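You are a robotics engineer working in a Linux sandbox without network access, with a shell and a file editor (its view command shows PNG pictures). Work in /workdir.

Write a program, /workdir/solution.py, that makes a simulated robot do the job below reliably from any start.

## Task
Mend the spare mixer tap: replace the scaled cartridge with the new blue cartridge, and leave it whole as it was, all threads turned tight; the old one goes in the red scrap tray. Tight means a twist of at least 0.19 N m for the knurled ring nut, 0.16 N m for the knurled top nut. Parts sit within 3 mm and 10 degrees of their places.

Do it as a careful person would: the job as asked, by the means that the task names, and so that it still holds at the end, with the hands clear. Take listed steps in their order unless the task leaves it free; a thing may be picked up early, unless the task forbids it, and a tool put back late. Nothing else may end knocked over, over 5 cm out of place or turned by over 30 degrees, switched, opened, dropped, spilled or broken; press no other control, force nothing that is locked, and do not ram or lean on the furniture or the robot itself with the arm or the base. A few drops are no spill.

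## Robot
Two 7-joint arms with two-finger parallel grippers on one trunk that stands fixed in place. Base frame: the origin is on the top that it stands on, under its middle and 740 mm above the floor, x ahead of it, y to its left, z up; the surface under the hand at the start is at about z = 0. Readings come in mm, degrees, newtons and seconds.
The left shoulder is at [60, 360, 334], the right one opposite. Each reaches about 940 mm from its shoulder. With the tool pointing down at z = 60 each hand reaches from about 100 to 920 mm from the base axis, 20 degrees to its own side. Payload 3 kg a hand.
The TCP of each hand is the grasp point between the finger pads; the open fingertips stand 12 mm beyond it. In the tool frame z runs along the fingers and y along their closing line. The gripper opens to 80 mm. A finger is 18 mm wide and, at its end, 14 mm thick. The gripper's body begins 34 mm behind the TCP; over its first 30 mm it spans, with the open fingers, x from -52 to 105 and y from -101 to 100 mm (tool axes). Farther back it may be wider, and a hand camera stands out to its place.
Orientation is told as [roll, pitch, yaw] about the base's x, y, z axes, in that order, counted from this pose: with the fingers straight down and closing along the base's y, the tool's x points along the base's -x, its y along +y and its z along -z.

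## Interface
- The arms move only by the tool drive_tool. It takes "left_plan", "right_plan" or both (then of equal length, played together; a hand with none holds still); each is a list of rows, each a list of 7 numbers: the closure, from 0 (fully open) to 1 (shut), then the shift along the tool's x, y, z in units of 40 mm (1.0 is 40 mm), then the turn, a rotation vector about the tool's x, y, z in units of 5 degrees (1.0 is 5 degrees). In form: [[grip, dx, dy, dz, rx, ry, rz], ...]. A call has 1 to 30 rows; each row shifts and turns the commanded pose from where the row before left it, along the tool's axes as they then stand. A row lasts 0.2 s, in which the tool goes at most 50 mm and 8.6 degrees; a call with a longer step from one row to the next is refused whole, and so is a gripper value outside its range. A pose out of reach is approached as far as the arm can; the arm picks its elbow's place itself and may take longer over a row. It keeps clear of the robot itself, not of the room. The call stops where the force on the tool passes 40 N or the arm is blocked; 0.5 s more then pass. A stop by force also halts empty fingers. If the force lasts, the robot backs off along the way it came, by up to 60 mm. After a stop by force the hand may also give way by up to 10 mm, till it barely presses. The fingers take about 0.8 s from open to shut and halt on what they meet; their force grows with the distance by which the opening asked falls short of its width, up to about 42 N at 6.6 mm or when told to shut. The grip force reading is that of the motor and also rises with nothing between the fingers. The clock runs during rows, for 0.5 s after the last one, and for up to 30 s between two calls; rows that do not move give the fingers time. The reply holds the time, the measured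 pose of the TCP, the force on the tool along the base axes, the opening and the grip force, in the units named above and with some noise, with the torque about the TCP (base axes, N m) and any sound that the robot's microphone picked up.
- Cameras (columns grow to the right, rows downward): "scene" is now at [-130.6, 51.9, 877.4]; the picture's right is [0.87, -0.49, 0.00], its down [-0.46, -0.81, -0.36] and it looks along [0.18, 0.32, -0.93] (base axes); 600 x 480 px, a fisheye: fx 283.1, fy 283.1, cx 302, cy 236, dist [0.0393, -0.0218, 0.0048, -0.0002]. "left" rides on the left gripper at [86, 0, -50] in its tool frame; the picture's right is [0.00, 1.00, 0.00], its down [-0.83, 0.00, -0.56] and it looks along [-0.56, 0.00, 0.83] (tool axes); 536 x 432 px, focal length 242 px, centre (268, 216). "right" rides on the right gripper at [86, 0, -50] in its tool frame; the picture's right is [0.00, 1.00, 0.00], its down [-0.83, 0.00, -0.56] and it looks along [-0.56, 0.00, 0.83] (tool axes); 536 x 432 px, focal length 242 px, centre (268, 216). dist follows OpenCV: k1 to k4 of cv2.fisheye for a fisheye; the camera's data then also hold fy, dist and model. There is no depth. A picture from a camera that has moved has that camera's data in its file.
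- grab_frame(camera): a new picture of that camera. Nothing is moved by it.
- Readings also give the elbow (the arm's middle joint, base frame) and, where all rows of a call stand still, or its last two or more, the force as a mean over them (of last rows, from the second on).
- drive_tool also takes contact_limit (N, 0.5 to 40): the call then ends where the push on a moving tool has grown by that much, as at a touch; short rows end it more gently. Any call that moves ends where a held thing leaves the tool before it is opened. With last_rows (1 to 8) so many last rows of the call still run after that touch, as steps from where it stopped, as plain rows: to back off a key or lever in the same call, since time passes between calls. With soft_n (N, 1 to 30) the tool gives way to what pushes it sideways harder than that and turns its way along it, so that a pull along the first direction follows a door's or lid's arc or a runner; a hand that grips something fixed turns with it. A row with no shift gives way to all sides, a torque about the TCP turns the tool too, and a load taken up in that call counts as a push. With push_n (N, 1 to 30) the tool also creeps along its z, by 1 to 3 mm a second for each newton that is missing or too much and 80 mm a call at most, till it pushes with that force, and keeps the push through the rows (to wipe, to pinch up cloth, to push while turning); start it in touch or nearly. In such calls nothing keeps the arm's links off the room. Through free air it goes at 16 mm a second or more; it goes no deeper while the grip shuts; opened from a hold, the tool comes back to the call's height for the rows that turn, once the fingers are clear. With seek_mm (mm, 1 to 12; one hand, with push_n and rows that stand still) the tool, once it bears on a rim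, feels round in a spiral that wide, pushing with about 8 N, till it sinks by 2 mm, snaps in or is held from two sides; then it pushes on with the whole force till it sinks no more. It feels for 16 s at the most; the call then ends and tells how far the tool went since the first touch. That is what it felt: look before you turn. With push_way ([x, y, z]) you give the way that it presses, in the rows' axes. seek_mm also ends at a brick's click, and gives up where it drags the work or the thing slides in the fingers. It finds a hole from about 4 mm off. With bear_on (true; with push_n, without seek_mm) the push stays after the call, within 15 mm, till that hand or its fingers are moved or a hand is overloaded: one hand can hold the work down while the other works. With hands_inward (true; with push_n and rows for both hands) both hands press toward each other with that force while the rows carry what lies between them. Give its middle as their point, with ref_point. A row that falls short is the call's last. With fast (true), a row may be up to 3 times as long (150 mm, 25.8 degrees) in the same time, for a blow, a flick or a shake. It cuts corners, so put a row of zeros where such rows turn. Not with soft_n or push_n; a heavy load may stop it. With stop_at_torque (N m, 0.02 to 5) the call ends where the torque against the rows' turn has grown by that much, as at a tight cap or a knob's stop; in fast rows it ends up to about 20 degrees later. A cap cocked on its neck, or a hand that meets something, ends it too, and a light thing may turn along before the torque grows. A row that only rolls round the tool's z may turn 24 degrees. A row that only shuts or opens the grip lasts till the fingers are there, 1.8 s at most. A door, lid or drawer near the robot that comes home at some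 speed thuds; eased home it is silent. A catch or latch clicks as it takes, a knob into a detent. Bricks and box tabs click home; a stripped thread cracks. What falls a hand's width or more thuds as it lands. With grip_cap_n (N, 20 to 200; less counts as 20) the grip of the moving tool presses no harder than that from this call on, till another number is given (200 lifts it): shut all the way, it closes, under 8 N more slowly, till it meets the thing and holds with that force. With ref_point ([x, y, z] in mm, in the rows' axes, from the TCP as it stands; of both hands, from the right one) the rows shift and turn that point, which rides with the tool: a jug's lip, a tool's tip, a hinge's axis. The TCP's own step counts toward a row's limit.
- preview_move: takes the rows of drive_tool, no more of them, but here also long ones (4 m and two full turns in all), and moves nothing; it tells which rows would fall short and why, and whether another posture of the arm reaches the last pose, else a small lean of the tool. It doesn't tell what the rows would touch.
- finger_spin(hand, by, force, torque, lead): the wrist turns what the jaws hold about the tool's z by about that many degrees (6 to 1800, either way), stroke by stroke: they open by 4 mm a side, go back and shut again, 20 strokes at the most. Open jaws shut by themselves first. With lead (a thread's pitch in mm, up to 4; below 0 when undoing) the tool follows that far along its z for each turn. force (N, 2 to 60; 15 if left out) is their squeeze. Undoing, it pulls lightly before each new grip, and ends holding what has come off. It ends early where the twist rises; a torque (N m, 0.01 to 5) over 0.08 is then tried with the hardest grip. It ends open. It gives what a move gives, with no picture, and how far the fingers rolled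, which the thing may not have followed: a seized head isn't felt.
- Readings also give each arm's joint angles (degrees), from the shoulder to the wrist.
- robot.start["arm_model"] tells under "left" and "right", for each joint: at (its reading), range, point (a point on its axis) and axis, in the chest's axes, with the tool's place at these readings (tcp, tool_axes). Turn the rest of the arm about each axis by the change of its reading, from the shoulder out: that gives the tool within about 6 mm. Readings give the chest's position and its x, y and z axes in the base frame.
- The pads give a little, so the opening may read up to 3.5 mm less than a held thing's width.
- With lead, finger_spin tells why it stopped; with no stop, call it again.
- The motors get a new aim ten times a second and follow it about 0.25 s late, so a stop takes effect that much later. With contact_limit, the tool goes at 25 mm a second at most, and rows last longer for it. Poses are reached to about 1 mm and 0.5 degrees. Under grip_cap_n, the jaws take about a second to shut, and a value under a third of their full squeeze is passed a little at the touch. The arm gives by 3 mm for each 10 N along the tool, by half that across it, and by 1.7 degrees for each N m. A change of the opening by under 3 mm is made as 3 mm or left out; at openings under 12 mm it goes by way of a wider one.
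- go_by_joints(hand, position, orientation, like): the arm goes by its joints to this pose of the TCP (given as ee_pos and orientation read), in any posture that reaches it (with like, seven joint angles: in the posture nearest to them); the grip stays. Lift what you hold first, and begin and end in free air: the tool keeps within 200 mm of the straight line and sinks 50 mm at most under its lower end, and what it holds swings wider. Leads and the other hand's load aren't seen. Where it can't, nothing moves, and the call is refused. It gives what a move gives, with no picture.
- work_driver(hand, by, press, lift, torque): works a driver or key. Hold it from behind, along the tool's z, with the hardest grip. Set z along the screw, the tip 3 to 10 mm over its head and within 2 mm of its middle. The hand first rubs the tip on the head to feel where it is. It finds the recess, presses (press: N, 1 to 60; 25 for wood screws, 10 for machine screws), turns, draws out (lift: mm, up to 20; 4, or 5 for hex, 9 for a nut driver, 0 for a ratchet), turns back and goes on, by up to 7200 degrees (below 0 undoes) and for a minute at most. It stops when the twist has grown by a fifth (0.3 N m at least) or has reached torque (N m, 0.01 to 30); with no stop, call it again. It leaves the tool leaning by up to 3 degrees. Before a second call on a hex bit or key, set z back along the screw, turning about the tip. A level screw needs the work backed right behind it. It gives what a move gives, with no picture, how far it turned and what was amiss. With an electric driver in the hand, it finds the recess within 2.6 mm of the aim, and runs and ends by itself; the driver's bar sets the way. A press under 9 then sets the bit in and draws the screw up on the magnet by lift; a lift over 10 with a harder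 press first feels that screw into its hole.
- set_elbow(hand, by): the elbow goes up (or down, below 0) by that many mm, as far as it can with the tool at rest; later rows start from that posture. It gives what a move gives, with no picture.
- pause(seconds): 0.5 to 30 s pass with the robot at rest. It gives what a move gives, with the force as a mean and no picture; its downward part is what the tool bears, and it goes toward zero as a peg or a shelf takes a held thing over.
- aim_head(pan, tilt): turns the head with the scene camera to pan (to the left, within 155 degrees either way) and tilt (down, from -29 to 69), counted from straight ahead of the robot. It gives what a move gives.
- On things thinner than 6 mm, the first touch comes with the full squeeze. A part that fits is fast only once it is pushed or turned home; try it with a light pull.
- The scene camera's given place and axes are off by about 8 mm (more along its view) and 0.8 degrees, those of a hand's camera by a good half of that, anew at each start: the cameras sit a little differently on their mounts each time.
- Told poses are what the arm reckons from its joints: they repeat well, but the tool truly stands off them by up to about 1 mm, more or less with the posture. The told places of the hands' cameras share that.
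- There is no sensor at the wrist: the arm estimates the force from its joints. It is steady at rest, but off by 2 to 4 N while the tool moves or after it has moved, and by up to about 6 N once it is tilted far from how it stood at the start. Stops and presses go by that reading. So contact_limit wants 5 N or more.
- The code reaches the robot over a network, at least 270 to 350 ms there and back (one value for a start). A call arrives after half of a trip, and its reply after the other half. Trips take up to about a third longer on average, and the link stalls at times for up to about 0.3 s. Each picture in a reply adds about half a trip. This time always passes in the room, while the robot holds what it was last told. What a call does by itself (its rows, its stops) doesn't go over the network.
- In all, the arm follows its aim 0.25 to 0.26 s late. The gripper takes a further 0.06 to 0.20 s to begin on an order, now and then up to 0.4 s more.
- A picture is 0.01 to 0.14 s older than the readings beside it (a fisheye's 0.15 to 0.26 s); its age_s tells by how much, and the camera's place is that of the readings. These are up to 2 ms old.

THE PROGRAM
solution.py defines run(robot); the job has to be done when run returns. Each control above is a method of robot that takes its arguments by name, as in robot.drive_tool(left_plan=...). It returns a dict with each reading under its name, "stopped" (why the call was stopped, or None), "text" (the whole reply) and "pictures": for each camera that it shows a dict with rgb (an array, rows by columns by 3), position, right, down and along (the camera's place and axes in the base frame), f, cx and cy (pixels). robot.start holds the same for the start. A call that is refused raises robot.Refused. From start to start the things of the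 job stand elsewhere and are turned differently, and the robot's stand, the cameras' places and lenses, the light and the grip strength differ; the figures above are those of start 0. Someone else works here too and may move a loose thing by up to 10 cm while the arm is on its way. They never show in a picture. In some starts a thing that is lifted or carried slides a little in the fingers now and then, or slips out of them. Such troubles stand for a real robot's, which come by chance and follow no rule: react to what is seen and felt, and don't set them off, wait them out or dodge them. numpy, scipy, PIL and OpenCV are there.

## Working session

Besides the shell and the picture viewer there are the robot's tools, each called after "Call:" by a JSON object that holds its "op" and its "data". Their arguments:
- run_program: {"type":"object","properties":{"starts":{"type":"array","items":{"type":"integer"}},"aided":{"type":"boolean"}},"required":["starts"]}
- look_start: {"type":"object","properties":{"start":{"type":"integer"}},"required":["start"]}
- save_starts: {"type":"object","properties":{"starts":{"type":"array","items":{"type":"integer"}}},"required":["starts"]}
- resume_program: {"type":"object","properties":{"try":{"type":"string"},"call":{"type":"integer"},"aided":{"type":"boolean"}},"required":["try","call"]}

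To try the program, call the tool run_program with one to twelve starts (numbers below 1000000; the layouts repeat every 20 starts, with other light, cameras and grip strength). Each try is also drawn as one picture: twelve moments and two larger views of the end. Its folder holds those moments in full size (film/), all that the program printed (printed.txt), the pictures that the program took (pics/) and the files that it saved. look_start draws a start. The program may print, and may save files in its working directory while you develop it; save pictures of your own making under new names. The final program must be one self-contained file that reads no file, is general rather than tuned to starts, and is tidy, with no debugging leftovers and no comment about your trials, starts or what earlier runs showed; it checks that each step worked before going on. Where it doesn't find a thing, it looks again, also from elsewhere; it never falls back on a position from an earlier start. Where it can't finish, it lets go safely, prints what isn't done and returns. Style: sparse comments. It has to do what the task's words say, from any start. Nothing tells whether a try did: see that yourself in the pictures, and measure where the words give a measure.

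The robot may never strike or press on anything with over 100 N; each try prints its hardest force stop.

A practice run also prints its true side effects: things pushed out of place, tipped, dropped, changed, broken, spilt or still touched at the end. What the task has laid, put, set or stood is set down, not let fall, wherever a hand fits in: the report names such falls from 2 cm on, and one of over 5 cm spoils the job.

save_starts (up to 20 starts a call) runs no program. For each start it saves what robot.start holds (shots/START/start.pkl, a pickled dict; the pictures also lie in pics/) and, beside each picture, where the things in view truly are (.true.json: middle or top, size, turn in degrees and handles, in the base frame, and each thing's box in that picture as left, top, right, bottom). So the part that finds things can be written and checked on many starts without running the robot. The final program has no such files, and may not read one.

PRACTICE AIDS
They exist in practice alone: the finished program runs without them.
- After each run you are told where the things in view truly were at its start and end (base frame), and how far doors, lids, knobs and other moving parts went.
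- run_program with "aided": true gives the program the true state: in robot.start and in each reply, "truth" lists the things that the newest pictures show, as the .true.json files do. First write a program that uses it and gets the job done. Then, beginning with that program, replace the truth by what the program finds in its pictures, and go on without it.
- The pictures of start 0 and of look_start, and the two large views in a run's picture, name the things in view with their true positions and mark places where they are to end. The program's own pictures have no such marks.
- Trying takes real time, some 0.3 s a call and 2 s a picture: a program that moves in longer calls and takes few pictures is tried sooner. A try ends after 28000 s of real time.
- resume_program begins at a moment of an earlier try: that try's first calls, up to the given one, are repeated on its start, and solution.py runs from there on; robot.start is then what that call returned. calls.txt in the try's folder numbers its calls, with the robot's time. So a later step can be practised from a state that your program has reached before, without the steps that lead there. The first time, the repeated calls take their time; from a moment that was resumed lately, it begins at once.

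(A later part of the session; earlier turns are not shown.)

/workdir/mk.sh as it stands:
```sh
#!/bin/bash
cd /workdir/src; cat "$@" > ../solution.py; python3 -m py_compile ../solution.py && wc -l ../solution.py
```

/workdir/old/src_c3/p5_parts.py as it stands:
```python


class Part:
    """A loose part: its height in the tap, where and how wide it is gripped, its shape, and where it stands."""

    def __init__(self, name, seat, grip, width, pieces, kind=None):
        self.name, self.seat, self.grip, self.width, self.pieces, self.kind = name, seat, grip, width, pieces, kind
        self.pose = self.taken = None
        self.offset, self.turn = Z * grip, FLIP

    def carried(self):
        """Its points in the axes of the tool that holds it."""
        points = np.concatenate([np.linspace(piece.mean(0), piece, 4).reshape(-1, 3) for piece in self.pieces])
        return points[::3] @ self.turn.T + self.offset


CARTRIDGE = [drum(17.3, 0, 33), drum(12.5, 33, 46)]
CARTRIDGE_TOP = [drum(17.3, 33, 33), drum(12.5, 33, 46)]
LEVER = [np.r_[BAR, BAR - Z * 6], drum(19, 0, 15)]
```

```bash
cd /workdir && cat b.sh && wc -l src/*.py *.py
```

```text
#!/bin/bash
cd /workdir; ./mk.sh $(cd src; ls p[0-9]*.py) "$@"
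     8 src/dev0.py
    38 src/dev1.py
    39 src/dev2.py
   246 src/p1_arm.py
    97 src/p2_view.py
   261 src/p3_find.py
    73 src/p4_bench.py
    30 src/p5_parts.py
   655 src/p6_job.py
    38 src/x1.py
    25 src/x2.py
     9 src/x3.py
    10 src/x4.py
    43 ba.py
    87 base.py
     4 ed.py
     8 hm.py
     7 jl.py
    26 lg.py
    11 mont.py
    30 nts.py
    45 off.py
  1449 solution.py
     9 t1.py
    28 t2.py
    13 t3.py
    10 tab.py
  3299 total
```

```bash
cd /workdir && cat src/p1_arm.py src/p2_view.py
```

```text
"""Mend the mixer tap: take it apart, swap the cartridge, and screw it together again."""
from itertools import islice

import cv2
import numpy as np
from scipy import ndimage
from scipy.signal import fftconvolve
from scipy.spatial.transform import Rotation

X, Y, Z = np.eye(3)
FLIP = np.diag([-1.0, 1.0, -1.0])


class Failed(Exception):
    """A step that could not be done."""


class Dropped(Failed):
    """The held part has left the fingers."""


def rot(vector):
    """Rotation matrix of a rotation vector in degrees."""
    return cv2.Rodrigues(np.radians(np.asarray(vector, float)))[0]


def rotvec(matrix):
    return Rotation.from_matrix(matrix).as_rotvec(degrees=True)


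def tool(yaw, lean=0.0):
    """Tool axes: fingers down, leant about the closing line (camera up), then turned."""
    return rot(Z * yaw) @ rot(Y * lean) @ FLIP


def wrap(angle, period=360.0):
    return (angle + period / 2) % period - period / 2


def bearing(vector):
    return float(np.degrees(np.arctan2(vector[1], vector[0])))


def heading(angle):
    return np.array([np.cos(np.radians(angle)), np.sin(np.radians(angle)), 0.0])


def at(point, z):
    return np.array([point[0], point[1], z], float)


def gap(a, b):
    return float(np.hypot(a[0] - b[0], a[1] - b[1]))


class Arm:
    """One arm: its readings, its commanded pose, its kinematics and its plain moves."""

    def __init__(self, robot, side):
        self.robot, self.side = robot, side
        model = robot.start["arm_model"][side]
        self.chest = np.array(robot.start["chest position"], float)
        self.model = {key: np.array(model[key], float) for key in ("at", "range", "point", "axis", "tcp", "tool_axes")}
        self.shoulder = self.chest + self.model["point"][0]
        self.sense = np.sign(self.model["axis"][0][2])
        self.read(robot.start)
        self.sync()
        self.closure = 0.0
        self.mount = np.zeros(6)
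        self.pair = [self]
        self.load = None

    def read(self, reply):
        def get(name):
            return np.array(reply[f"{self.side}_{name}"], float)
        self.reply = reply
        self.p = get("ee_pos")
        self.R = Rotation.from_euler("xyz", get("orientation"), degrees=True).as_matrix() @ FLIP
        self.force, self.torque, self.q = get("wrist_force"), get("torque"), get("joint angles")
        self.opening = float(get("opening"))
        return reply

    def sync(self):
        self.aim_p, self.aim_R = self.p.copy(), self.R.copy()

    @property
    def yaw(self):
        return bearing(self.aim_R[:, 1]) - 90

    @property
    def lean(self):
        return float(np.degrees(np.arcsin(np.clip(self.aim_R[2, 0], -1, 1))))

    def chain(self, q):
        R, t, axes, points = np.eye(3), self.chest, [], []
        for axis, point, angle in zip(self.model["axis"], self.model["point"], q - self.model["at"]):
            axes.append(R @ axis)
            points.append(R @ point + t)
            step = rot(axis * angle)
            R, t = R @ step, t + R @ (point - step @ point)
        return R @ self.model["tcp"] + t, R @ self.model["tool_axes"].T, np.array(axes), np.array(points)

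    def outline(self):
        """Points along the arm from its foot to its forearm."""
        joints = self.chain(self.q)[3]
        ends = [at(self.shoulder, 40), joints[1], joints[2], joints[3], joints[4]]
        return np.concatenate([np.linspace(a, b, 8) for a, b in zip(ends, ends[1:])])

    def posture(self, p, yaw, lean=0.0, spare=20.0):
        """Joint angles with the elbow up for a pose, or None where it is out of reach."""
        azimuth, goal = bearing(p - self.shoulder), tool(yaw, lean)
        if gap(p - goal[:, 2] * 210, self.shoulder) > 810:
            return None
        q = np.array([azimuth * self.sense, 15, 0, 110, 0, 55, wrap(azimuth - yaw) * self.sense])
        free = [0, 1, 3, 4, 5, 6]
        for _ in range(30):
            tcp, R, axes, points = self.chain(q)
            error = np.r_[(p - tcp) / 300, cv2.Rodrigues(goal @ R.T)[0].ravel()]
            if np.abs(error).max() < 2e-3:
                low, high = self.model["range"].T
                q[6] = wrap(q[6] - (low[6] + high[6]) / 2) + (low[6] + high[6]) / 2
                room = np.minimum(q - low, high - q) - [6, 4, 0, 1.5, 6, 6, spare]
                return q if room.min() > 0 and q[3] > 35 else None
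            J = np.c_[np.cross(axes, tcp - points) / 300, axes][free].T
            q[free] += np.clip(np.degrees(np.linalg.solve(J.T @ J + 1e-4 * np.eye(6), J.T @ error)), -25, 25)
        return None

    def drive(self, rows, **options):
        """Play rows; false where the robot stopped on the way."""
        for first in range(0, len(rows), 30):
            batch = [[float(v) for v in row] for row in rows[first:first + 30]]
            self.read(self.robot.drive_tool(**{f"{self.side}_plan": batch}, **options))
            for row in batch:
                self.aim_p = self.aim_p + self.aim_R @ row[1:4] * 40
                self.aim_R = self.aim_R @ rot(np.array(row[4:]) * 5)
            if self.reply["stopped"] or "push_n" in options or np.linalg.norm(self.aim_p - self.p) > 8:
                self.sync()
            if self.load and self.opening < self.load.width / 2:
                self.load.pose, self.load = np.r_[at(self.p, 0), 0], None
                raise Dropped("a part slipped out of the fingers")
            if self.reply["stopped"]:
                return False
        return True

    def rows(self, poses, step=45.0):
        """Rows that lead from the commanded pose through the given ones."""
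        p, R, rows = self.aim_p, self.aim_R, []
        for goal_p, goal_R in poses:
            turn, shift = rotvec(R.T @ goal_R), goal_p - p
            only_roll = np.linalg.norm(shift) < 1e-3 and np.abs(turn[:2]).max() < 0.05
            if only_roll:
                turn[:2] = shift[:] = 0
            count = int(np.ceil(max(np.linalg.norm(shift) / step, np.linalg.norm(turn) / (23 if only_roll else 8.2)) - 1e-4))
            for i in range(count):
                rows.append([self.closure, *((R @ rot(turn * i / count)).T @ shift / count / 40), *(turn / count / 5)])
            p, R = goal_p, goal_R
        return rows

    def move(self, p, yaw=None, lean=None, step=45.0, **options):
        R = tool(self.yaw if yaw is None else yaw, self.lean if lean is None else lean)
        return self.drive(self.rows([(np.array(p, float), R)], step), **options)

    def settle(self, p, yaw=None, lean=None, first=()):
        """Go to a pose in free air, by the rows first where given, and work off what the arm lacks of it."""
        R = tool(self.yaw if yaw is None else yaw, self.lean if lean is None else lean)
        for _ in range(3):
            self.drive((first or self.rows([(p, R)])) + self.still(3))
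            if np.linalg.norm(self.p - p) < 0.6 and np.linalg.norm(rotvec(self.R.T @ R)) < 0.6:
                break
            self.sync()
            first = ()

    def roll(self, angle, advance=0.0, step=23.0):
        """Rows that turn the tool about its own axis and follow a thread."""
        count = int(abs(angle) / step) + 1
        return [[self.closure, 0, 0, advance / count / 40, 0, 0, angle / count / 5]] * count

    def feel(self, p, step=1.5, limit=6.0):
        """Go gently toward p; true where something was touched on the way."""
        return not self.move(p, step=step, contact_limit=limit)

    def push(self, rows, force, **options):
        """Play rows while pressing straight down."""
        return self.drive(rows, push_n=force, push_way=(self.aim_R.T @ -Z).tolist(), **options)

    def still(self, count=1):
        return [[self.closure, 0, 0, 0, 0, 0, 0]] * count

    def jaws(self, opening):
        """The row that opens or shuts the fingers."""
        self.closure = float(np.clip(1 - opening / 80, 0, 1))
        return self.still()

    def open(self, opening):
        self.load = None
        self.drive(self.jaws(opening))

    def can(self, poses):
        """Whether the robot expects to get through these poses, clear of itself."""
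        p, R, rows = self.aim_p, self.aim_R, []
        for goal_p, goal_R in poses[:-2][::len(poses) // 26 + 1] + poses[-2:]:
            rows.append([self.closure, *map(float, R.T @ (goal_p - p) / 40), *map(float, rotvec(R.T @ goal_R) / 5)])
            p, R = goal_p, goal_R
        return "fall short" not in self.robot.preview_move(**{f"{self.side}_plan": rows})["text"]

    def take_posture(self, q):
        p, R = self.chain(np.array(q, float))[:2]
        angles = Rotation.from_matrix(R @ FLIP).as_euler("xyz", degrees=True)
        self.read(self.robot.go_by_joints(hand=self.side, position=p.tolist(), orientation=angles.tolist(),
                                          like=[float(v) for v in q]))
        self.sync()

    def route(self, p, yaw, lean, turn_at=None):
        """Poses round the shoulder to a goal; the wrist turns at that share of the way, or else all along it."""
        q = self.posture(p, yaw, lean, spare=5)
        if q is None:
            raise Failed("a pose is out of reach")
        first, last = (np.array([bearing(end - self.shoulder), gap(end, self.shoulder), end[2]]) for end in (self.aim_p, p))
        sweep, tip = last[0] - first[0], lean - self.lean
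        turn = (self.q[6] - q[6]) * self.sense
        turn += wrap(yaw - self.yaw - sweep - turn)
        count = int(max(gap(self.aim_p, p), abs(np.radians(sweep)) * last[1]) / 40) + 1
        if turn_at is None:
            shares = [(way, way) for way in np.linspace(0, 1, max(count, int(np.hypot(turn + sweep, tip) / 8) + 1) + 1)]
        else:
            ways, split = np.linspace(0, 1, count + 1), round(turn_at * count)
            turns = np.linspace(0, 1, int(np.hypot(turn, tip) / (22 if abs(lean) + abs(tip) < 1 else 8)) + 2)
            shares = [(way, 0) for way in ways[:split]] + [(ways[split], t) for t in turns] + [(way, 1) for way in ways[split + 1:]]
        poses = []
        for way, turned in shares:
            azimuth, radius, z = first + (last - first) * way
            poses.append((at(self.shoulder + heading(azimuth) * radius, z),
                          tool(self.yaw + sweep * way + turn * turned, self.lean + tip * turned)))
        return poses

    def follow(self, poses):
        return self.drive(self.rows(poses, 49)) and np.linalg.norm(self.p - poses[-1][0]) < 4

    def swing(self, p, yaw, lean, height):
        """Go to a pose, all the way at this height at least."""
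        poses = min(self.route(p, yaw, lean), self.route(p, yaw, lean, 0), key=len)
        return self.follow([(at(q, max(q[2], height)), R) for q, R in poses] + [(p, tool(yaw, lean))])

    def look(self):
        self.drive(self.still())
        return View(self.robot.grab_frame(camera=self.side)["pictures"][self.side], self)


class View:
    """A hand camera's picture, with the camera's place as told and the arm that holds its correction."""

    PLACE, AXES = np.array([86.2, 0.0, -50.9]), rot(Y * -34) @ rot(Z * 90)

    def __init__(self, picture, arm):
        self.arm, self.opening = arm, arm.opening
        self.rgb = np.asarray(picture["rgb"])
        axes = np.array([picture["right"], picture["down"], picture["along"]], float).T
        self.told = np.array(picture["position"], float), Rotation.from_matrix(axes).as_matrix()
        self.f, self.centre = picture["f"], np.array([picture["cx"], picture["cy"]]) - 0.5
        self.tool = self.told[1] @ self.AXES.T
        self.tcp = self.told[0] - self.tool @ self.PLACE
        self.log = np.log(cv2.GaussianBlur(self.rgb.astype(np.float32), (0, 0), 0.7) + 10)
        self.size = np.array(self.rgb.shape[1::-1])
        self.cache = {}
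        self.body = np.concatenate([a.outline() for a in arm.pair])

    @property
    def pose(self):
        place, axes = self.told
        return place + axes @ self.arm.mount[:3], axes @ rot(self.arm.mount[3:])

    def project(self, points):
        place, axes = self.pose
        local = (np.asarray(points, float) - place) @ axes
        return self.centre + self.f * local[..., :2] / np.maximum(local[..., 2:], 1e-3)

    def rays(self, pixels):
        flat = (np.asarray(pixels, float) - self.centre) / self.f
        return np.concatenate([flat, np.ones_like(flat[..., :1])], -1) @ self.pose[1].T

    def on_level(self, pixels, z):
        place, rays = self.pose[0], self.rays(pixels)
        return place + rays * ((z - place[2]) / np.minimum(rays[..., 2:], -1e-3))

    def sample(self, image, pixels, outside=0.0):
        pixels = np.asarray(pixels, np.float32)
        flat = np.clip(pixels.reshape(-1, 2), -9, 9999)
        count = len(flat)
        grid = np.resize(flat, (count // 1000 + 1, 1000, 2))
        values = cv2.remap(image.astype(np.float32, copy=False), grid, None, cv2.INTER_LINEAR, borderValue=(outside,) * 3)
        return values.reshape(-1, *image.shape[2:])[:count].reshape(*pixels.shape[:-1], *image.shape[2:])

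    @property
    def clear(self):
        """Pixels that the fingers do not hide."""
        if "clear" not in self.cache:
            mask = np.ones(self.rgb.shape[:2], np.uint8)
            for side in (-1, 1):
                corners = [[x, side * (self.opening / 2 + y), z] for x in (-12, 12)
                           for y, z in ((-3, 15), (16, 15), (-3, -14), (30, -22), (2, -45), (44, -45))]
                outline = cv2.convexHull(self.project(self.tcp + corners @ self.tool.T).astype(np.int32))
                cv2.fillConvexPoly(mask, outline, 0)
            self.cache["clear"] = mask > 0
        return self.cache["clear"]

    @property
    def ground(self):
        """Where each pixel's ray meets the level of the bench."""
        return self.on_level(np.indices(self.size).T, 0.0)

    @property
    def smooth(self):
        if "smooth" not in self.cache:
            soft = cv2.GaussianBlur(self.log, (0, 0), 1.0)
            slope = np.hypot(cv2.Sobel(soft, cv2.CV_32F, 1, 0), cv2.Sobel(soft, cv2.CV_32F, 0, 1)).mean(2) / 8
            self.cache["smooth"] = slope < max(0.011, 3.2 * np.percentile(slope, 25))
        return self.cache["smooth"]

    @property
    def tint(self):
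        """Log colours with the bench's grey taken as neutral."""
        if "tint" not in self.cache:
            plain = self.log[self.smooth & self.clear]
            plain = plain[np.ptp(plain, axis=1) < max(0.35, np.percentile(np.ptp(plain, axis=1), 20))]
            self.cache["tint"] = self.log - np.median(plain, axis=0)
        return self.cache["tint"]

    @property
    def bare(self):
        """Pixels that show the bare bench: large, smooth and grey."""
        if "bare" not in self.cache:
            ground = self.ground
            mask = self.smooth & self.clear & (np.ptp(self.tint, axis=2) < 0.2) & (np.abs(self.tint.mean(2)) < 0.6)
            mask &= (ground[..., :2] > Bench.LOW - 50).all(2) & (ground[..., :2] < Bench.HIGH + 50).all(2)
            mask = mask.astype(np.uint8)
            depth = (self.body - self.pose[0]) @ self.pose[1][:, 2]
            for pixel, distance in zip(self.project(self.body), depth):
                if distance > 120 and np.abs(pixel).max() < 2000:
                    cv2.circle(mask, pixel.astype(int), int(75 * self.f / distance), 0, -1)
            mask = cv2.morphologyEx(mask, cv2.MORPH_OPEN, np.ones((3, 3), np.uint8))
            _, labels, stats, _ = cv2.connectedComponentsWithStats(mask, connectivity=4)
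            self.cache["bare"] = (stats[:, 4] > 7000)[labels] & (mask > 0)
        return self.cache["bare"]
```

```bash
cd /workdir && cat src/p3_find.py src/p4_bench.py src/p5_parts.py
```

```text
def ramp(value, low, high):
    return np.clip((value - low) / (high - low), 0, 1)


def colour(view, kind):
    """How much each pixel looks like the board's wood, the tray's red or the cartridge's blue."""
    red, green, blue = np.moveaxis(view.tint, 2, 0)
    if kind == "wood":
        return ramp(red - blue, 0.12, 0.28) * ramp(green, -0.12, -0.3) * ramp(red - green, 0.52, 0.4) * ramp(green - blue, 0.0, 0.08)
    if kind == "red":
        return ramp(red - green, 0.3, 0.55) * ramp(np.abs(blue - green), 0.3, 0.15) * ramp(green, -0.3, -0.6)
    return ramp(blue - red, 0.35, 0.8) * ramp(blue - green, 0.2, 0.42) * ramp(green, -0.15, -0.4)


def disc(radius):
    reach = int(np.ceil(radius))
    kernel = (np.hypot(*np.mgrid[-reach:reach + 1, -reach:reach + 1]) <= radius).astype(np.float32)
    return kernel / kernel.sum()


def spot(views, kind, z, radius, margin, near=None, within=1e9):
    """The place at height z where the views agree best on a patch of this colour and size, and its score."""
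    cell = 4.0
    grid = np.moveaxis(np.mgrid[-90:620:cell, -480:760:cell], 0, -1)
    points = np.dstack([grid, np.full(grid.shape[:2], z)])
    total, seen = np.zeros((2, *grid.shape[:2]), np.float32)
    for view in views:
        pixels = view.project(points)
        weight = view.sample(view.clear, pixels)
        total += weight * view.sample(colour(view, kind), pixels)
        seen += weight
    mean = total / (seen + 0.5)
    inner, outer = radius / cell, (radius + margin) / cell
    middle, both = (cv2.filter2D(mean, -1, disc(r)) for r in (inner, outer))
    score = middle - np.maximum(both * outer ** 2 - middle * inner ** 2, 0) / (outer ** 2 - inner ** 2)
    if near is not None:
        score[np.linalg.norm(grid - near[:2], axis=2) > within] = -1
    best = np.unravel_index(score.argmax(), score.shape)
    return at(grid[best], 0), float(score[best])


def box(x0, x1, y0, y1, z0, z1):
    return np.array([[x, y, z] for x in (x0, x1) for y in (y0, y1) for z in (z0, z1)], float)


def drum(radius, z0, z1, top=None, count=32):
    ring = np.array([heading(a) for a in np.arange(count) * 360 / count])
    return np.concatenate([ring * radius + Z * z0, ring * (top or radius) + Z * z1])


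def placed(pieces, pose):
    """Pieces moved to a pose: x, y, z, yaw, and where given the tilts about x and y."""
    turn = rot(np.r_[pose[4:6], 0, 0, 0][:3] * [1, 1, 0]) @ rot(Z * pose[3])
    return [piece @ turn.T + pose[:3] for piece in pieces]


def trace(view, pieces, spacing=2.5):
    """Samples on the outlines of convex pieces, of which the later ones hide the earlier."""
    pixels = view.project(np.concatenate(pieces))
    firsts = np.cumsum([0] + [len(piece) for piece in pieces])
    ends, shares, owners, hulls = [], [], [], []
    for index, (first, last) in enumerate(zip(firsts, firsts[1:])):
        hull = first + cv2.convexHull(pixels[first:last].astype(np.float32), returnPoints=False).ravel()
        hull = np.r_[hull, hull[0]]
        way = np.r_[0, np.cumsum(np.linalg.norm(np.diff(pixels[hull], axis=0), axis=1) + 1e-6)]
        along = np.interp(np.linspace(0, way[-1], int(min(way[-1] / spacing, 300)) + 4)[1:] - 1e-3, way, np.arange(len(way)))
        side = along.astype(int)
        ends.append(np.c_[hull[side], hull[side + 1]])
        shares.append(along - side)
        owners.append(np.full(len(side), index))
        hulls.append(pixels[hull[:-1]].astype(np.float32))
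    ends, shares, owners = np.concatenate(ends), np.concatenate(shares)[:, None], np.concatenate(owners)
    step = pixels[ends[:, 1]] - pixels[ends[:, 0]]
    where = pixels[ends[:, 0]] + step * shares
    normals = step[:, ::-1] * [1, -1] / (np.linalg.norm(step, axis=1, keepdims=True) + 1e-9)
    keep = (where > 4).all(1) & (where < view.size - 5).all(1)
    for index, hull in enumerate(hulls):
        for k in np.flatnonzero(keep & (owners < index)):
            keep[k] = cv2.pointPolygonTest(hull, where[k].tolist(), True) < -1.5
    return ends[keep], shares[keep], where[keep], normals[keep]


def edges(view, where, normals, reach, kind):
    """How far along each normal the nearest strong edge lies, and how well it is seen."""
    offsets = np.arange(-reach - 3, reach + 3.1, 0.5)
    lines = where[:, None] + normals[:, None] * offsets[:, None]
    across = normals[:, None, ::-1] * [1, -1]
    profile = sum(view.sample(view.rgb, lines + across * k) for k in (-1, 0, 1)) / 3
    slope = ndimage.gaussian_filter1d(profile, 1.5, axis=1, order=1) * 2
    strength = np.linalg.norm(slope, axis=2)
    trust = ramp(strength, 2, 14) * (0.7 + 0.3 * ramp(strength, 10, 60))
    if kind == "pad":
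        trust = ramp(slope.mean(2), 2.5, 10) * ramp(np.roll(profile.mean(2), 5, 1), 140, 100)
        trust *= normals[:, :1] * np.sign(where[:, :1] - view.centre[0]) > -0.3
    else:
        trust *= view.sample(view.clear, lines) > 0.99
    if kind in ("wood", "red", "blue"):
        like = view.sample(colour(view, kind), lines)
        trust *= ramp(np.roll(like, 5, 1) - np.roll(like, -5, 1), 0.1, 0.6)
    peak = (strength >= np.roll(strength, 1, 1)) & (strength > np.roll(strength, -1, 1)) & (np.abs(offsets) <= reach)
    best = (trust * peak * np.exp(-0.6 * (offsets / reach) ** 2))[:, 1:-1].argmax(1) + 1
    row = np.arange(len(best))
    before, middle, after = (strength[row, best + k] for k in (-1, 0, 1))
    shift = 0.25 * (after - before) / np.maximum(2 * middle - before - after, 1e-6)
    return offsets[best] + np.clip(shift, -0.5, 0.5), (trust * peak)[row, best]


def fit(jobs, start, doubt, reaches=(8, 5, 3, 2)):
    """Adjust values, each within its doubt, till the jobs' shapes lie on edges; a job is (view, shape, kind).

    Gives the values and the share of the outlines that found an edge."""
    start, doubt = np.array(start, float), np.array(doubt, float)
    free, values, share = np.flatnonzero(doubt), start.copy(), 0.0
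    for reach in reaches:
        marks = []
        for view, shape, kind in jobs:
            ends, shares, where, normals = trace(view, shape(values, view))
            if len(where):
                offsets, trust = edges(view, where, normals, reach, kind)
                marks.append((view, shape, ends, shares, where + normals * offsets[:, None], normals, trust))
        if not marks:
            break
        trust = np.concatenate([mark[-1] for mark in marks])

        def misses(guess):
            parts = []
            for view, shape, ends, shares, targets, normals, _ in marks:
                corners = np.concatenate(shape(guess, view))
                points = corners[ends[:, 0]] * (1 - shares) + corners[ends[:, 1]] * shares
                parts.append(((view.project(points) - targets) * normals).sum(1))
            return np.concatenate(parts)

        miss = misses(values)
        J = np.array([misses(values + np.eye(len(values))[k] * doubt[k] * 0.01) - miss for k in free]).T / 0.01
        change, away = np.zeros(len(free)), ((values - start)[free] / doubt[free])
        for width in np.array([1.0, 0.6, 0.4, 0.3, 0.25, 0.25]) * reach:
            weight = 0.3 * trust / (1 + ((miss + J @ change) / width) ** 2) ** 2
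            change = -np.linalg.solve(J.T @ (J * weight[:, None]) + np.eye(len(free)), J.T @ (weight * miss) + away)
        values[free] += change * doubt[free]
        share = float(np.mean(trust * (np.abs(misses(values)) < 1.2)))
    return values, share


BOARD = [box(-54.6, 73.6, -49.7, 49.7, 0, 16.9)]
BAR = np.array([[x, side * y, z] for x, y in ((20, 11), (93, 8.7), (97.3, 4.7)) for side in (-1, 1) for z in (10,)], float)
TRAY = [np.concatenate([drum(9, 0, 25, count=12) + [x, y, 0] for x in (-48.5, 48.5) for y in (-38.5, 38.5)])]
MOUNT_DOUBT = [2.6, 2.6, 6.0, 0.35, 0.35, 0.35]


def pads(view):
    """The two faces of each finger pad that the camera sees."""
    faces = []
    for side in (-1, 1):
        inner = view.opening / 2 + 2
        faces += [box(-8.55, 8.55, side * inner, side * (inner + 6.15), -4.8, -4.8),
                  box(8.55, 8.55, side * inner, side * (inner + 7.35), -4.8, 10.5)]
    return [face @ view.tool.T + view.tcp for face in faces]


def locate(views, pieces, kind, starts, doubt, reaches=(8, 5, 3, 2)):
    """The best of the poses that the pieces settle in from these starts, and its share of edges."""
    jobs = [(view, lambda pose, _: placed(pieces, pose), kind) for view in views]
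    return max((fit(jobs, start, doubt, reaches) for start in starts), key=lambda result: result[1])


def calibrate(arm, views):
    """Correct a camera's mount by the dark finger pads, which stay in place from picture to picture."""
    def shape(mount, view):
        arm.mount = mount
        return pads(view)

    views = [view for view in views if view.arm is arm]
    view, grey = views[-1], np.mean([view.rgb.mean(2) for view in views], axis=0)
    faces = shape(np.zeros(6), view)
    ends, shares, where, normals = trace(view, faces, 4)
    outer = normals[:, 0] * np.sign(where[:, 0] - view.centre[0]) > -0.3
    corners = np.concatenate(faces)
    points = (corners[ends[:, 0]] * (1 - shares) + corners[ends[:, 1]] * shares)[outer]
    shifts = np.mgrid[-16:16.1:1.3, -16:16.1:1.3, -27:27.1:3].reshape(3, -1).T
    pixels = view.project(points - (shifts @ view.told[1].T)[:, None])
    inside, outside = (view.sample(grey, pixels + normals[outer] * k) for k in (-3, 3))
    score = (ramp(outside - inside, 5, 50) * ramp(inside, 140, 100)).mean(1)
    jobs = [(view, shape, "pad") for view in views[-3:]]
    fits = [fit(jobs, np.r_[shifts[k], 0, 0, 0], MOUNT_DOUBT, (6, 4, 2)) for k in np.argsort(-score)[:6]]
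    arm.mount = max(fits, key=lambda result: result[1])[0]


def refine(arms, views, tap):
    """Fit the pose of the tap's board and the cameras' mounts together."""
    def mounted(shape):
        def inner(values, view):
            view.arm.mount = values[4:].reshape(-1, 6)[arms.index(view.arm)]
            return shape(values, view)
        return inner

    jobs = [(view, mounted(lambda pose, _: placed(BOARD, pose[:4])), "wood") for view in views]
    for arm in arms:
        jobs += [(view, mounted(lambda _, view: pads(view)), "pad") for view in views if view.arm is arm][-4:]
    start = np.concatenate([tap] + [arm.mount for arm in arms])
    values, _ = fit(jobs, start, [8, 8, 0.3, 5] + MOUNT_DOUBT * len(arms), (6, 4, 2.5, 2))
    for arm, mount in zip(arms, values[4:].reshape(-1, 6)):
        arm.mount = mount
    return values[:4]


def find_tap(views, rough):
    """The pose of the tap's board, its x along the spout, or None."""
    starts = [np.r_[(rough - heading(yaw) * 9.5)[:2], 0, yaw] for yaw in range(0, 180, 20)]
    pose, share = locate(views, BOARD, "wood", starts, [15, 15, 0, 20], (16, 10, 6, 3))
    other = np.r_[pose[:3] + heading(pose[3]) * 19, pose[3] + 180]
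    bars = [locate(views, [BAR + Z * 117], None, [start], [1.5, 1.5, 1.5, 5], (5, 3, 2))[1] for start in (pose, other)]
    if share < 0.2 or max(bars) < 0.35:
        return None
    return (pose, other)[int(np.argmax(bars))]


def lug_angle(views, pose):
    """The bearing of the lug that stands out from the top of a cartridge's body."""
    angles = np.arange(0, 360, 2)
    ring = np.array([heading(angle) for angle in angles])
    total, seen = np.zeros((2, len(angles)))
    for view in views:
        blue = view.tint[..., 2] - view.tint[..., 0] - 0.3 * view.tint[..., 1]
        hull = cv2.convexHull(view.project(placed(CARTRIDGE, pose)[0]).astype(np.float32))
        lug, beyond = (view.project(pose[:3] + ring * radius + Z * 31) for radius in (19.6, 25))
        body = np.median(view.sample(blue, view.project(pose[:3] + ring * 15 + Z * 33)))
        outside = np.array([-cv2.pointPolygonTest(hull, pixel.tolist(), True) for pixel in lug])
        weight = ramp(outside, 0.6, 1.8) * (view.sample(view.clear, beyond) > 0.99)
        ground = view.sample(blue, beyond)
        total += weight * np.clip((view.sample(blue, lug) - ground) / np.maximum(body - ground, 0.4), 0, 1)
        seen += weight
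    bump = ndimage.gaussian_filter1d((total + 0.05) / (seen + 0.25), 3, mode="wrap")
    return float(angles[bump.argmax()])


def roundness(views, rims, centre, reach):
    """A grid round a place, and how well the views show level circles (radius, height) about each of its points."""
    grid = np.moveaxis(np.mgrid[-reach - 30:reach + 31, -reach - 30:reach + 31], 0, -1) + centre[:2]
    spokes = np.add.outer(np.arange(-30, 31), 1j * np.arange(-30, 31))
    total, seen = 0.0, 0.5
    for view in views:
        for radius, z in rims:
            pixels = view.project(np.dstack([grid, np.full(grid.shape[:2], z + centre[2])]))
            clear = cv2.erode(view.sample(view.clear, pixels), np.ones((5, 5))) > 0.99
            dx, dy = np.gradient(cv2.GaussianBlur(view.sample(view.log, pixels), (0, 0), 0.7), axis=(0, 1))
            slant = ((dx + 1j * dy) ** 2).mean(2)
            ring = np.exp(-(np.abs(spokes) - radius) ** 2)
            ring *= (1 if z else 0.5) / ring.sum()
            total += fftconvolve(clear * slant / (np.abs(slant) + 0.001), ring * np.exp(-2j * np.angle(spokes)), "valid").real
            seen += fftconvolve(clear, ring, "valid")
    return grid[30:-30, 30:-30], total / seen


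def bar_angle(views, pose, angles):
    """The bearing of the lever's bar, and its share of edges."""
    starts = [np.r_[pose[:3], angle] for angle in angles]
    rough = locate(views, [BAR], None, starts, [0, 0, 0, 2], (5,))[0]
    pose, share = locate(views, [BAR], None, [rough], [0, 0, 1, 3], (5, 3, 2))
    return pose[3], share


def hand_points(opening):
    """Points on the underside of the fingers, the palm, the camera and the wrist, in tool axes."""
    fingers = [[x, side * (opening / 2 + y), z] for x in (-10, 0, 10) for side in (-1, 1)
               for y, z in ((0, 12), (7, 12), (14, 12), (20, -8), (29, -20))]
    palm = [[x, y, z] for x, z in ((-32, -52), (-21, -34), (0, -34), (21, -34), (32, -52)) for y in np.linspace(-103, 103, 19)]
    cameras = [[x, y, z] for x, z in ((-53, -43), (-42, -43), (45, -70), (60, -65), (74, -56), (86, -48), (98, -50), (111, -66))
               for y in (-17, 0, 17)]
    wrist = [heading(a) * r - Z * z for a in range(0, 360, 20) for r, z in ((48, 100), (65, 170), (70, 250))]
    return np.array(fingers + palm + cameras + wrist, float)


class Bench:
    """Heights of what stands on the bench: known things, and all that no line of sight to the bare bench has passed."""

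    LOW, HIGH, CELL, LAYER = np.array([-100.0, -560.0]), np.array([750.0, 860.0]), 5.0, 10.0

    def __init__(self):
        self.shape = ((self.HIGH - self.LOW) / self.CELL).astype(int)
        self.xy = np.moveaxis(np.indices(self.shape), 0, -1) * self.CELL + self.LOW
        self.votes = np.zeros((30, *self.shape), np.float32)
        self.things, self.maps = {}, {}

    def carve(self, view):
        bare = view.bare.astype(np.float32)
        weight = 0.4 if np.mean(view.rgb[view.bare].max(1, initial=0) > 240) > 0.1 else 1.0
        place, axes = view.pose
        K = np.array([[view.f, 0, view.centre[0]], [0, view.f, view.centre[1]], [0, 0, 1]])
        for layer, votes in enumerate(self.votes):
            corner = at(self.LOW, layer * self.LAYER) - place
            if corner[2] < -60:
                warp = K @ axes.T @ np.array([Y * self.CELL, X * self.CELL, corner]).T
                ahead = (self.xy - place[:2]) @ axes[:2, 2] + corner[2] * axes[2, 2] > 0
                seen = cv2.warpPerspective(bare, warp, tuple(self.shape[::-1]), flags=cv2.INTER_LINEAR | cv2.WARP_INVERSE_MAP)
                votes += weight * ahead * (seen > 0.9)
        self.maps = {}

    def footprint(self, piece):
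        cells = (piece[:, 1::-1] - self.LOW[::-1]) / self.CELL
        mask = np.zeros(self.shape, np.uint8)
        return cv2.fillConvexPoly(mask, cv2.convexHull(np.round(cells * 16).astype(np.int32)), 1, shift=4)

    def explain(self, pieces, margin):
        """Drop from the carved heights what is only the blur round a known thing."""
        for piece in pieces:
            self.votes[:, cv2.dilate(self.footprint(piece), (disc(margin / self.CELL) > 0).astype(np.uint8)) > 0] = 9
        self.maps = {}

    def put(self, name, pieces):
        self.things[name] = pieces
        self.maps = {}

    def heights(self, margin, without=None):
        if (margin, without) not in self.maps:
            heights = (np.cumprod(self.votes < 1, axis=0).sum(0) * self.LAYER).astype(np.float32)
            for name, pieces in self.things.items():
                for piece in pieces if name != without else []:
                    heights = np.maximum(heights, self.footprint(piece) * np.float32(piece[:, 2].max()))
            self.maps[margin, without] = cv2.dilate(heights, (disc(margin / self.CELL) > 0).astype(np.uint8))
        return self.maps[margin, without]

    def under(self, points, margin, without=None):
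        cells = np.clip(np.round((points[..., :2] - self.LOW) / self.CELL).astype(int), 0, self.shape - 1)
        return self.heights(margin, without)[cells[..., 0], cells[..., 1]]

    def room(self, points, margin, without=None):
        """The least height of each set of points above what stands within margin of them."""
        under = self.under(points, margin, without)
        return np.min(points[..., 2] - np.where(under > 0, under, -12.0), axis=-1)


TAP = BOARD + [box(-12, 32, -70, 70, 0, 20), box(20, 137, -13, 13, 0, 82), drum(29, 0, 96)]


class Part:
    """A part of the tap. Heights in the tap are those of its foot; the others count from its foot.

    rims: the circles (radius, height) that show on it; grip, width: where and how wide it is held;
    entry: where it starts to go onto the tap; rest: where it then comes to lie; seat: where it is home;
    probe: the opening with which the fingertips feel its top."""

    def __init__(self, name, rims, height, grip, width, entry, rest, seat, probe, extra=()):
        self.name, self.rims, self.height, self.grip, self.width = name, rims, height, grip, width
        self.entry, self.rest, self.seat, self.probe = entry, rest, seat, probe
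        self.outline = [drum(rims[0][0], 0, rims[1][1])] + [drum(radius, z, z) for radius, z in rims[1:]]
        self.pieces = [drum(max(rims)[0], 0, rims[-1][1]), drum(7, 0, height), *extra]
        self.pose = self.grasp = None
        self.sure = False
        self.offset, self.turn = Z * grip, FLIP

    def carried(self):
        """Its points in the axes of the tool that holds it."""
        points = np.concatenate([np.linspace(piece.mean(0), piece, 4).reshape(-1, 3) for piece in self.pieces])
        return points[::3] @ self.turn.T + self.offset


def cartridge(name):
    return Part(name, [(17.3, 0), (17.3, 33), (12.5, 46)], 72, 49, 24.8, 101, 71, 71, 0)


CARTRIDGE = [drum(17.3, 0, 33), drum(12.5, 33, 46)]
CARTRIDGE_TOP = [drum(17.3, 33, 33), drum(12.5, 33, 46)]
```

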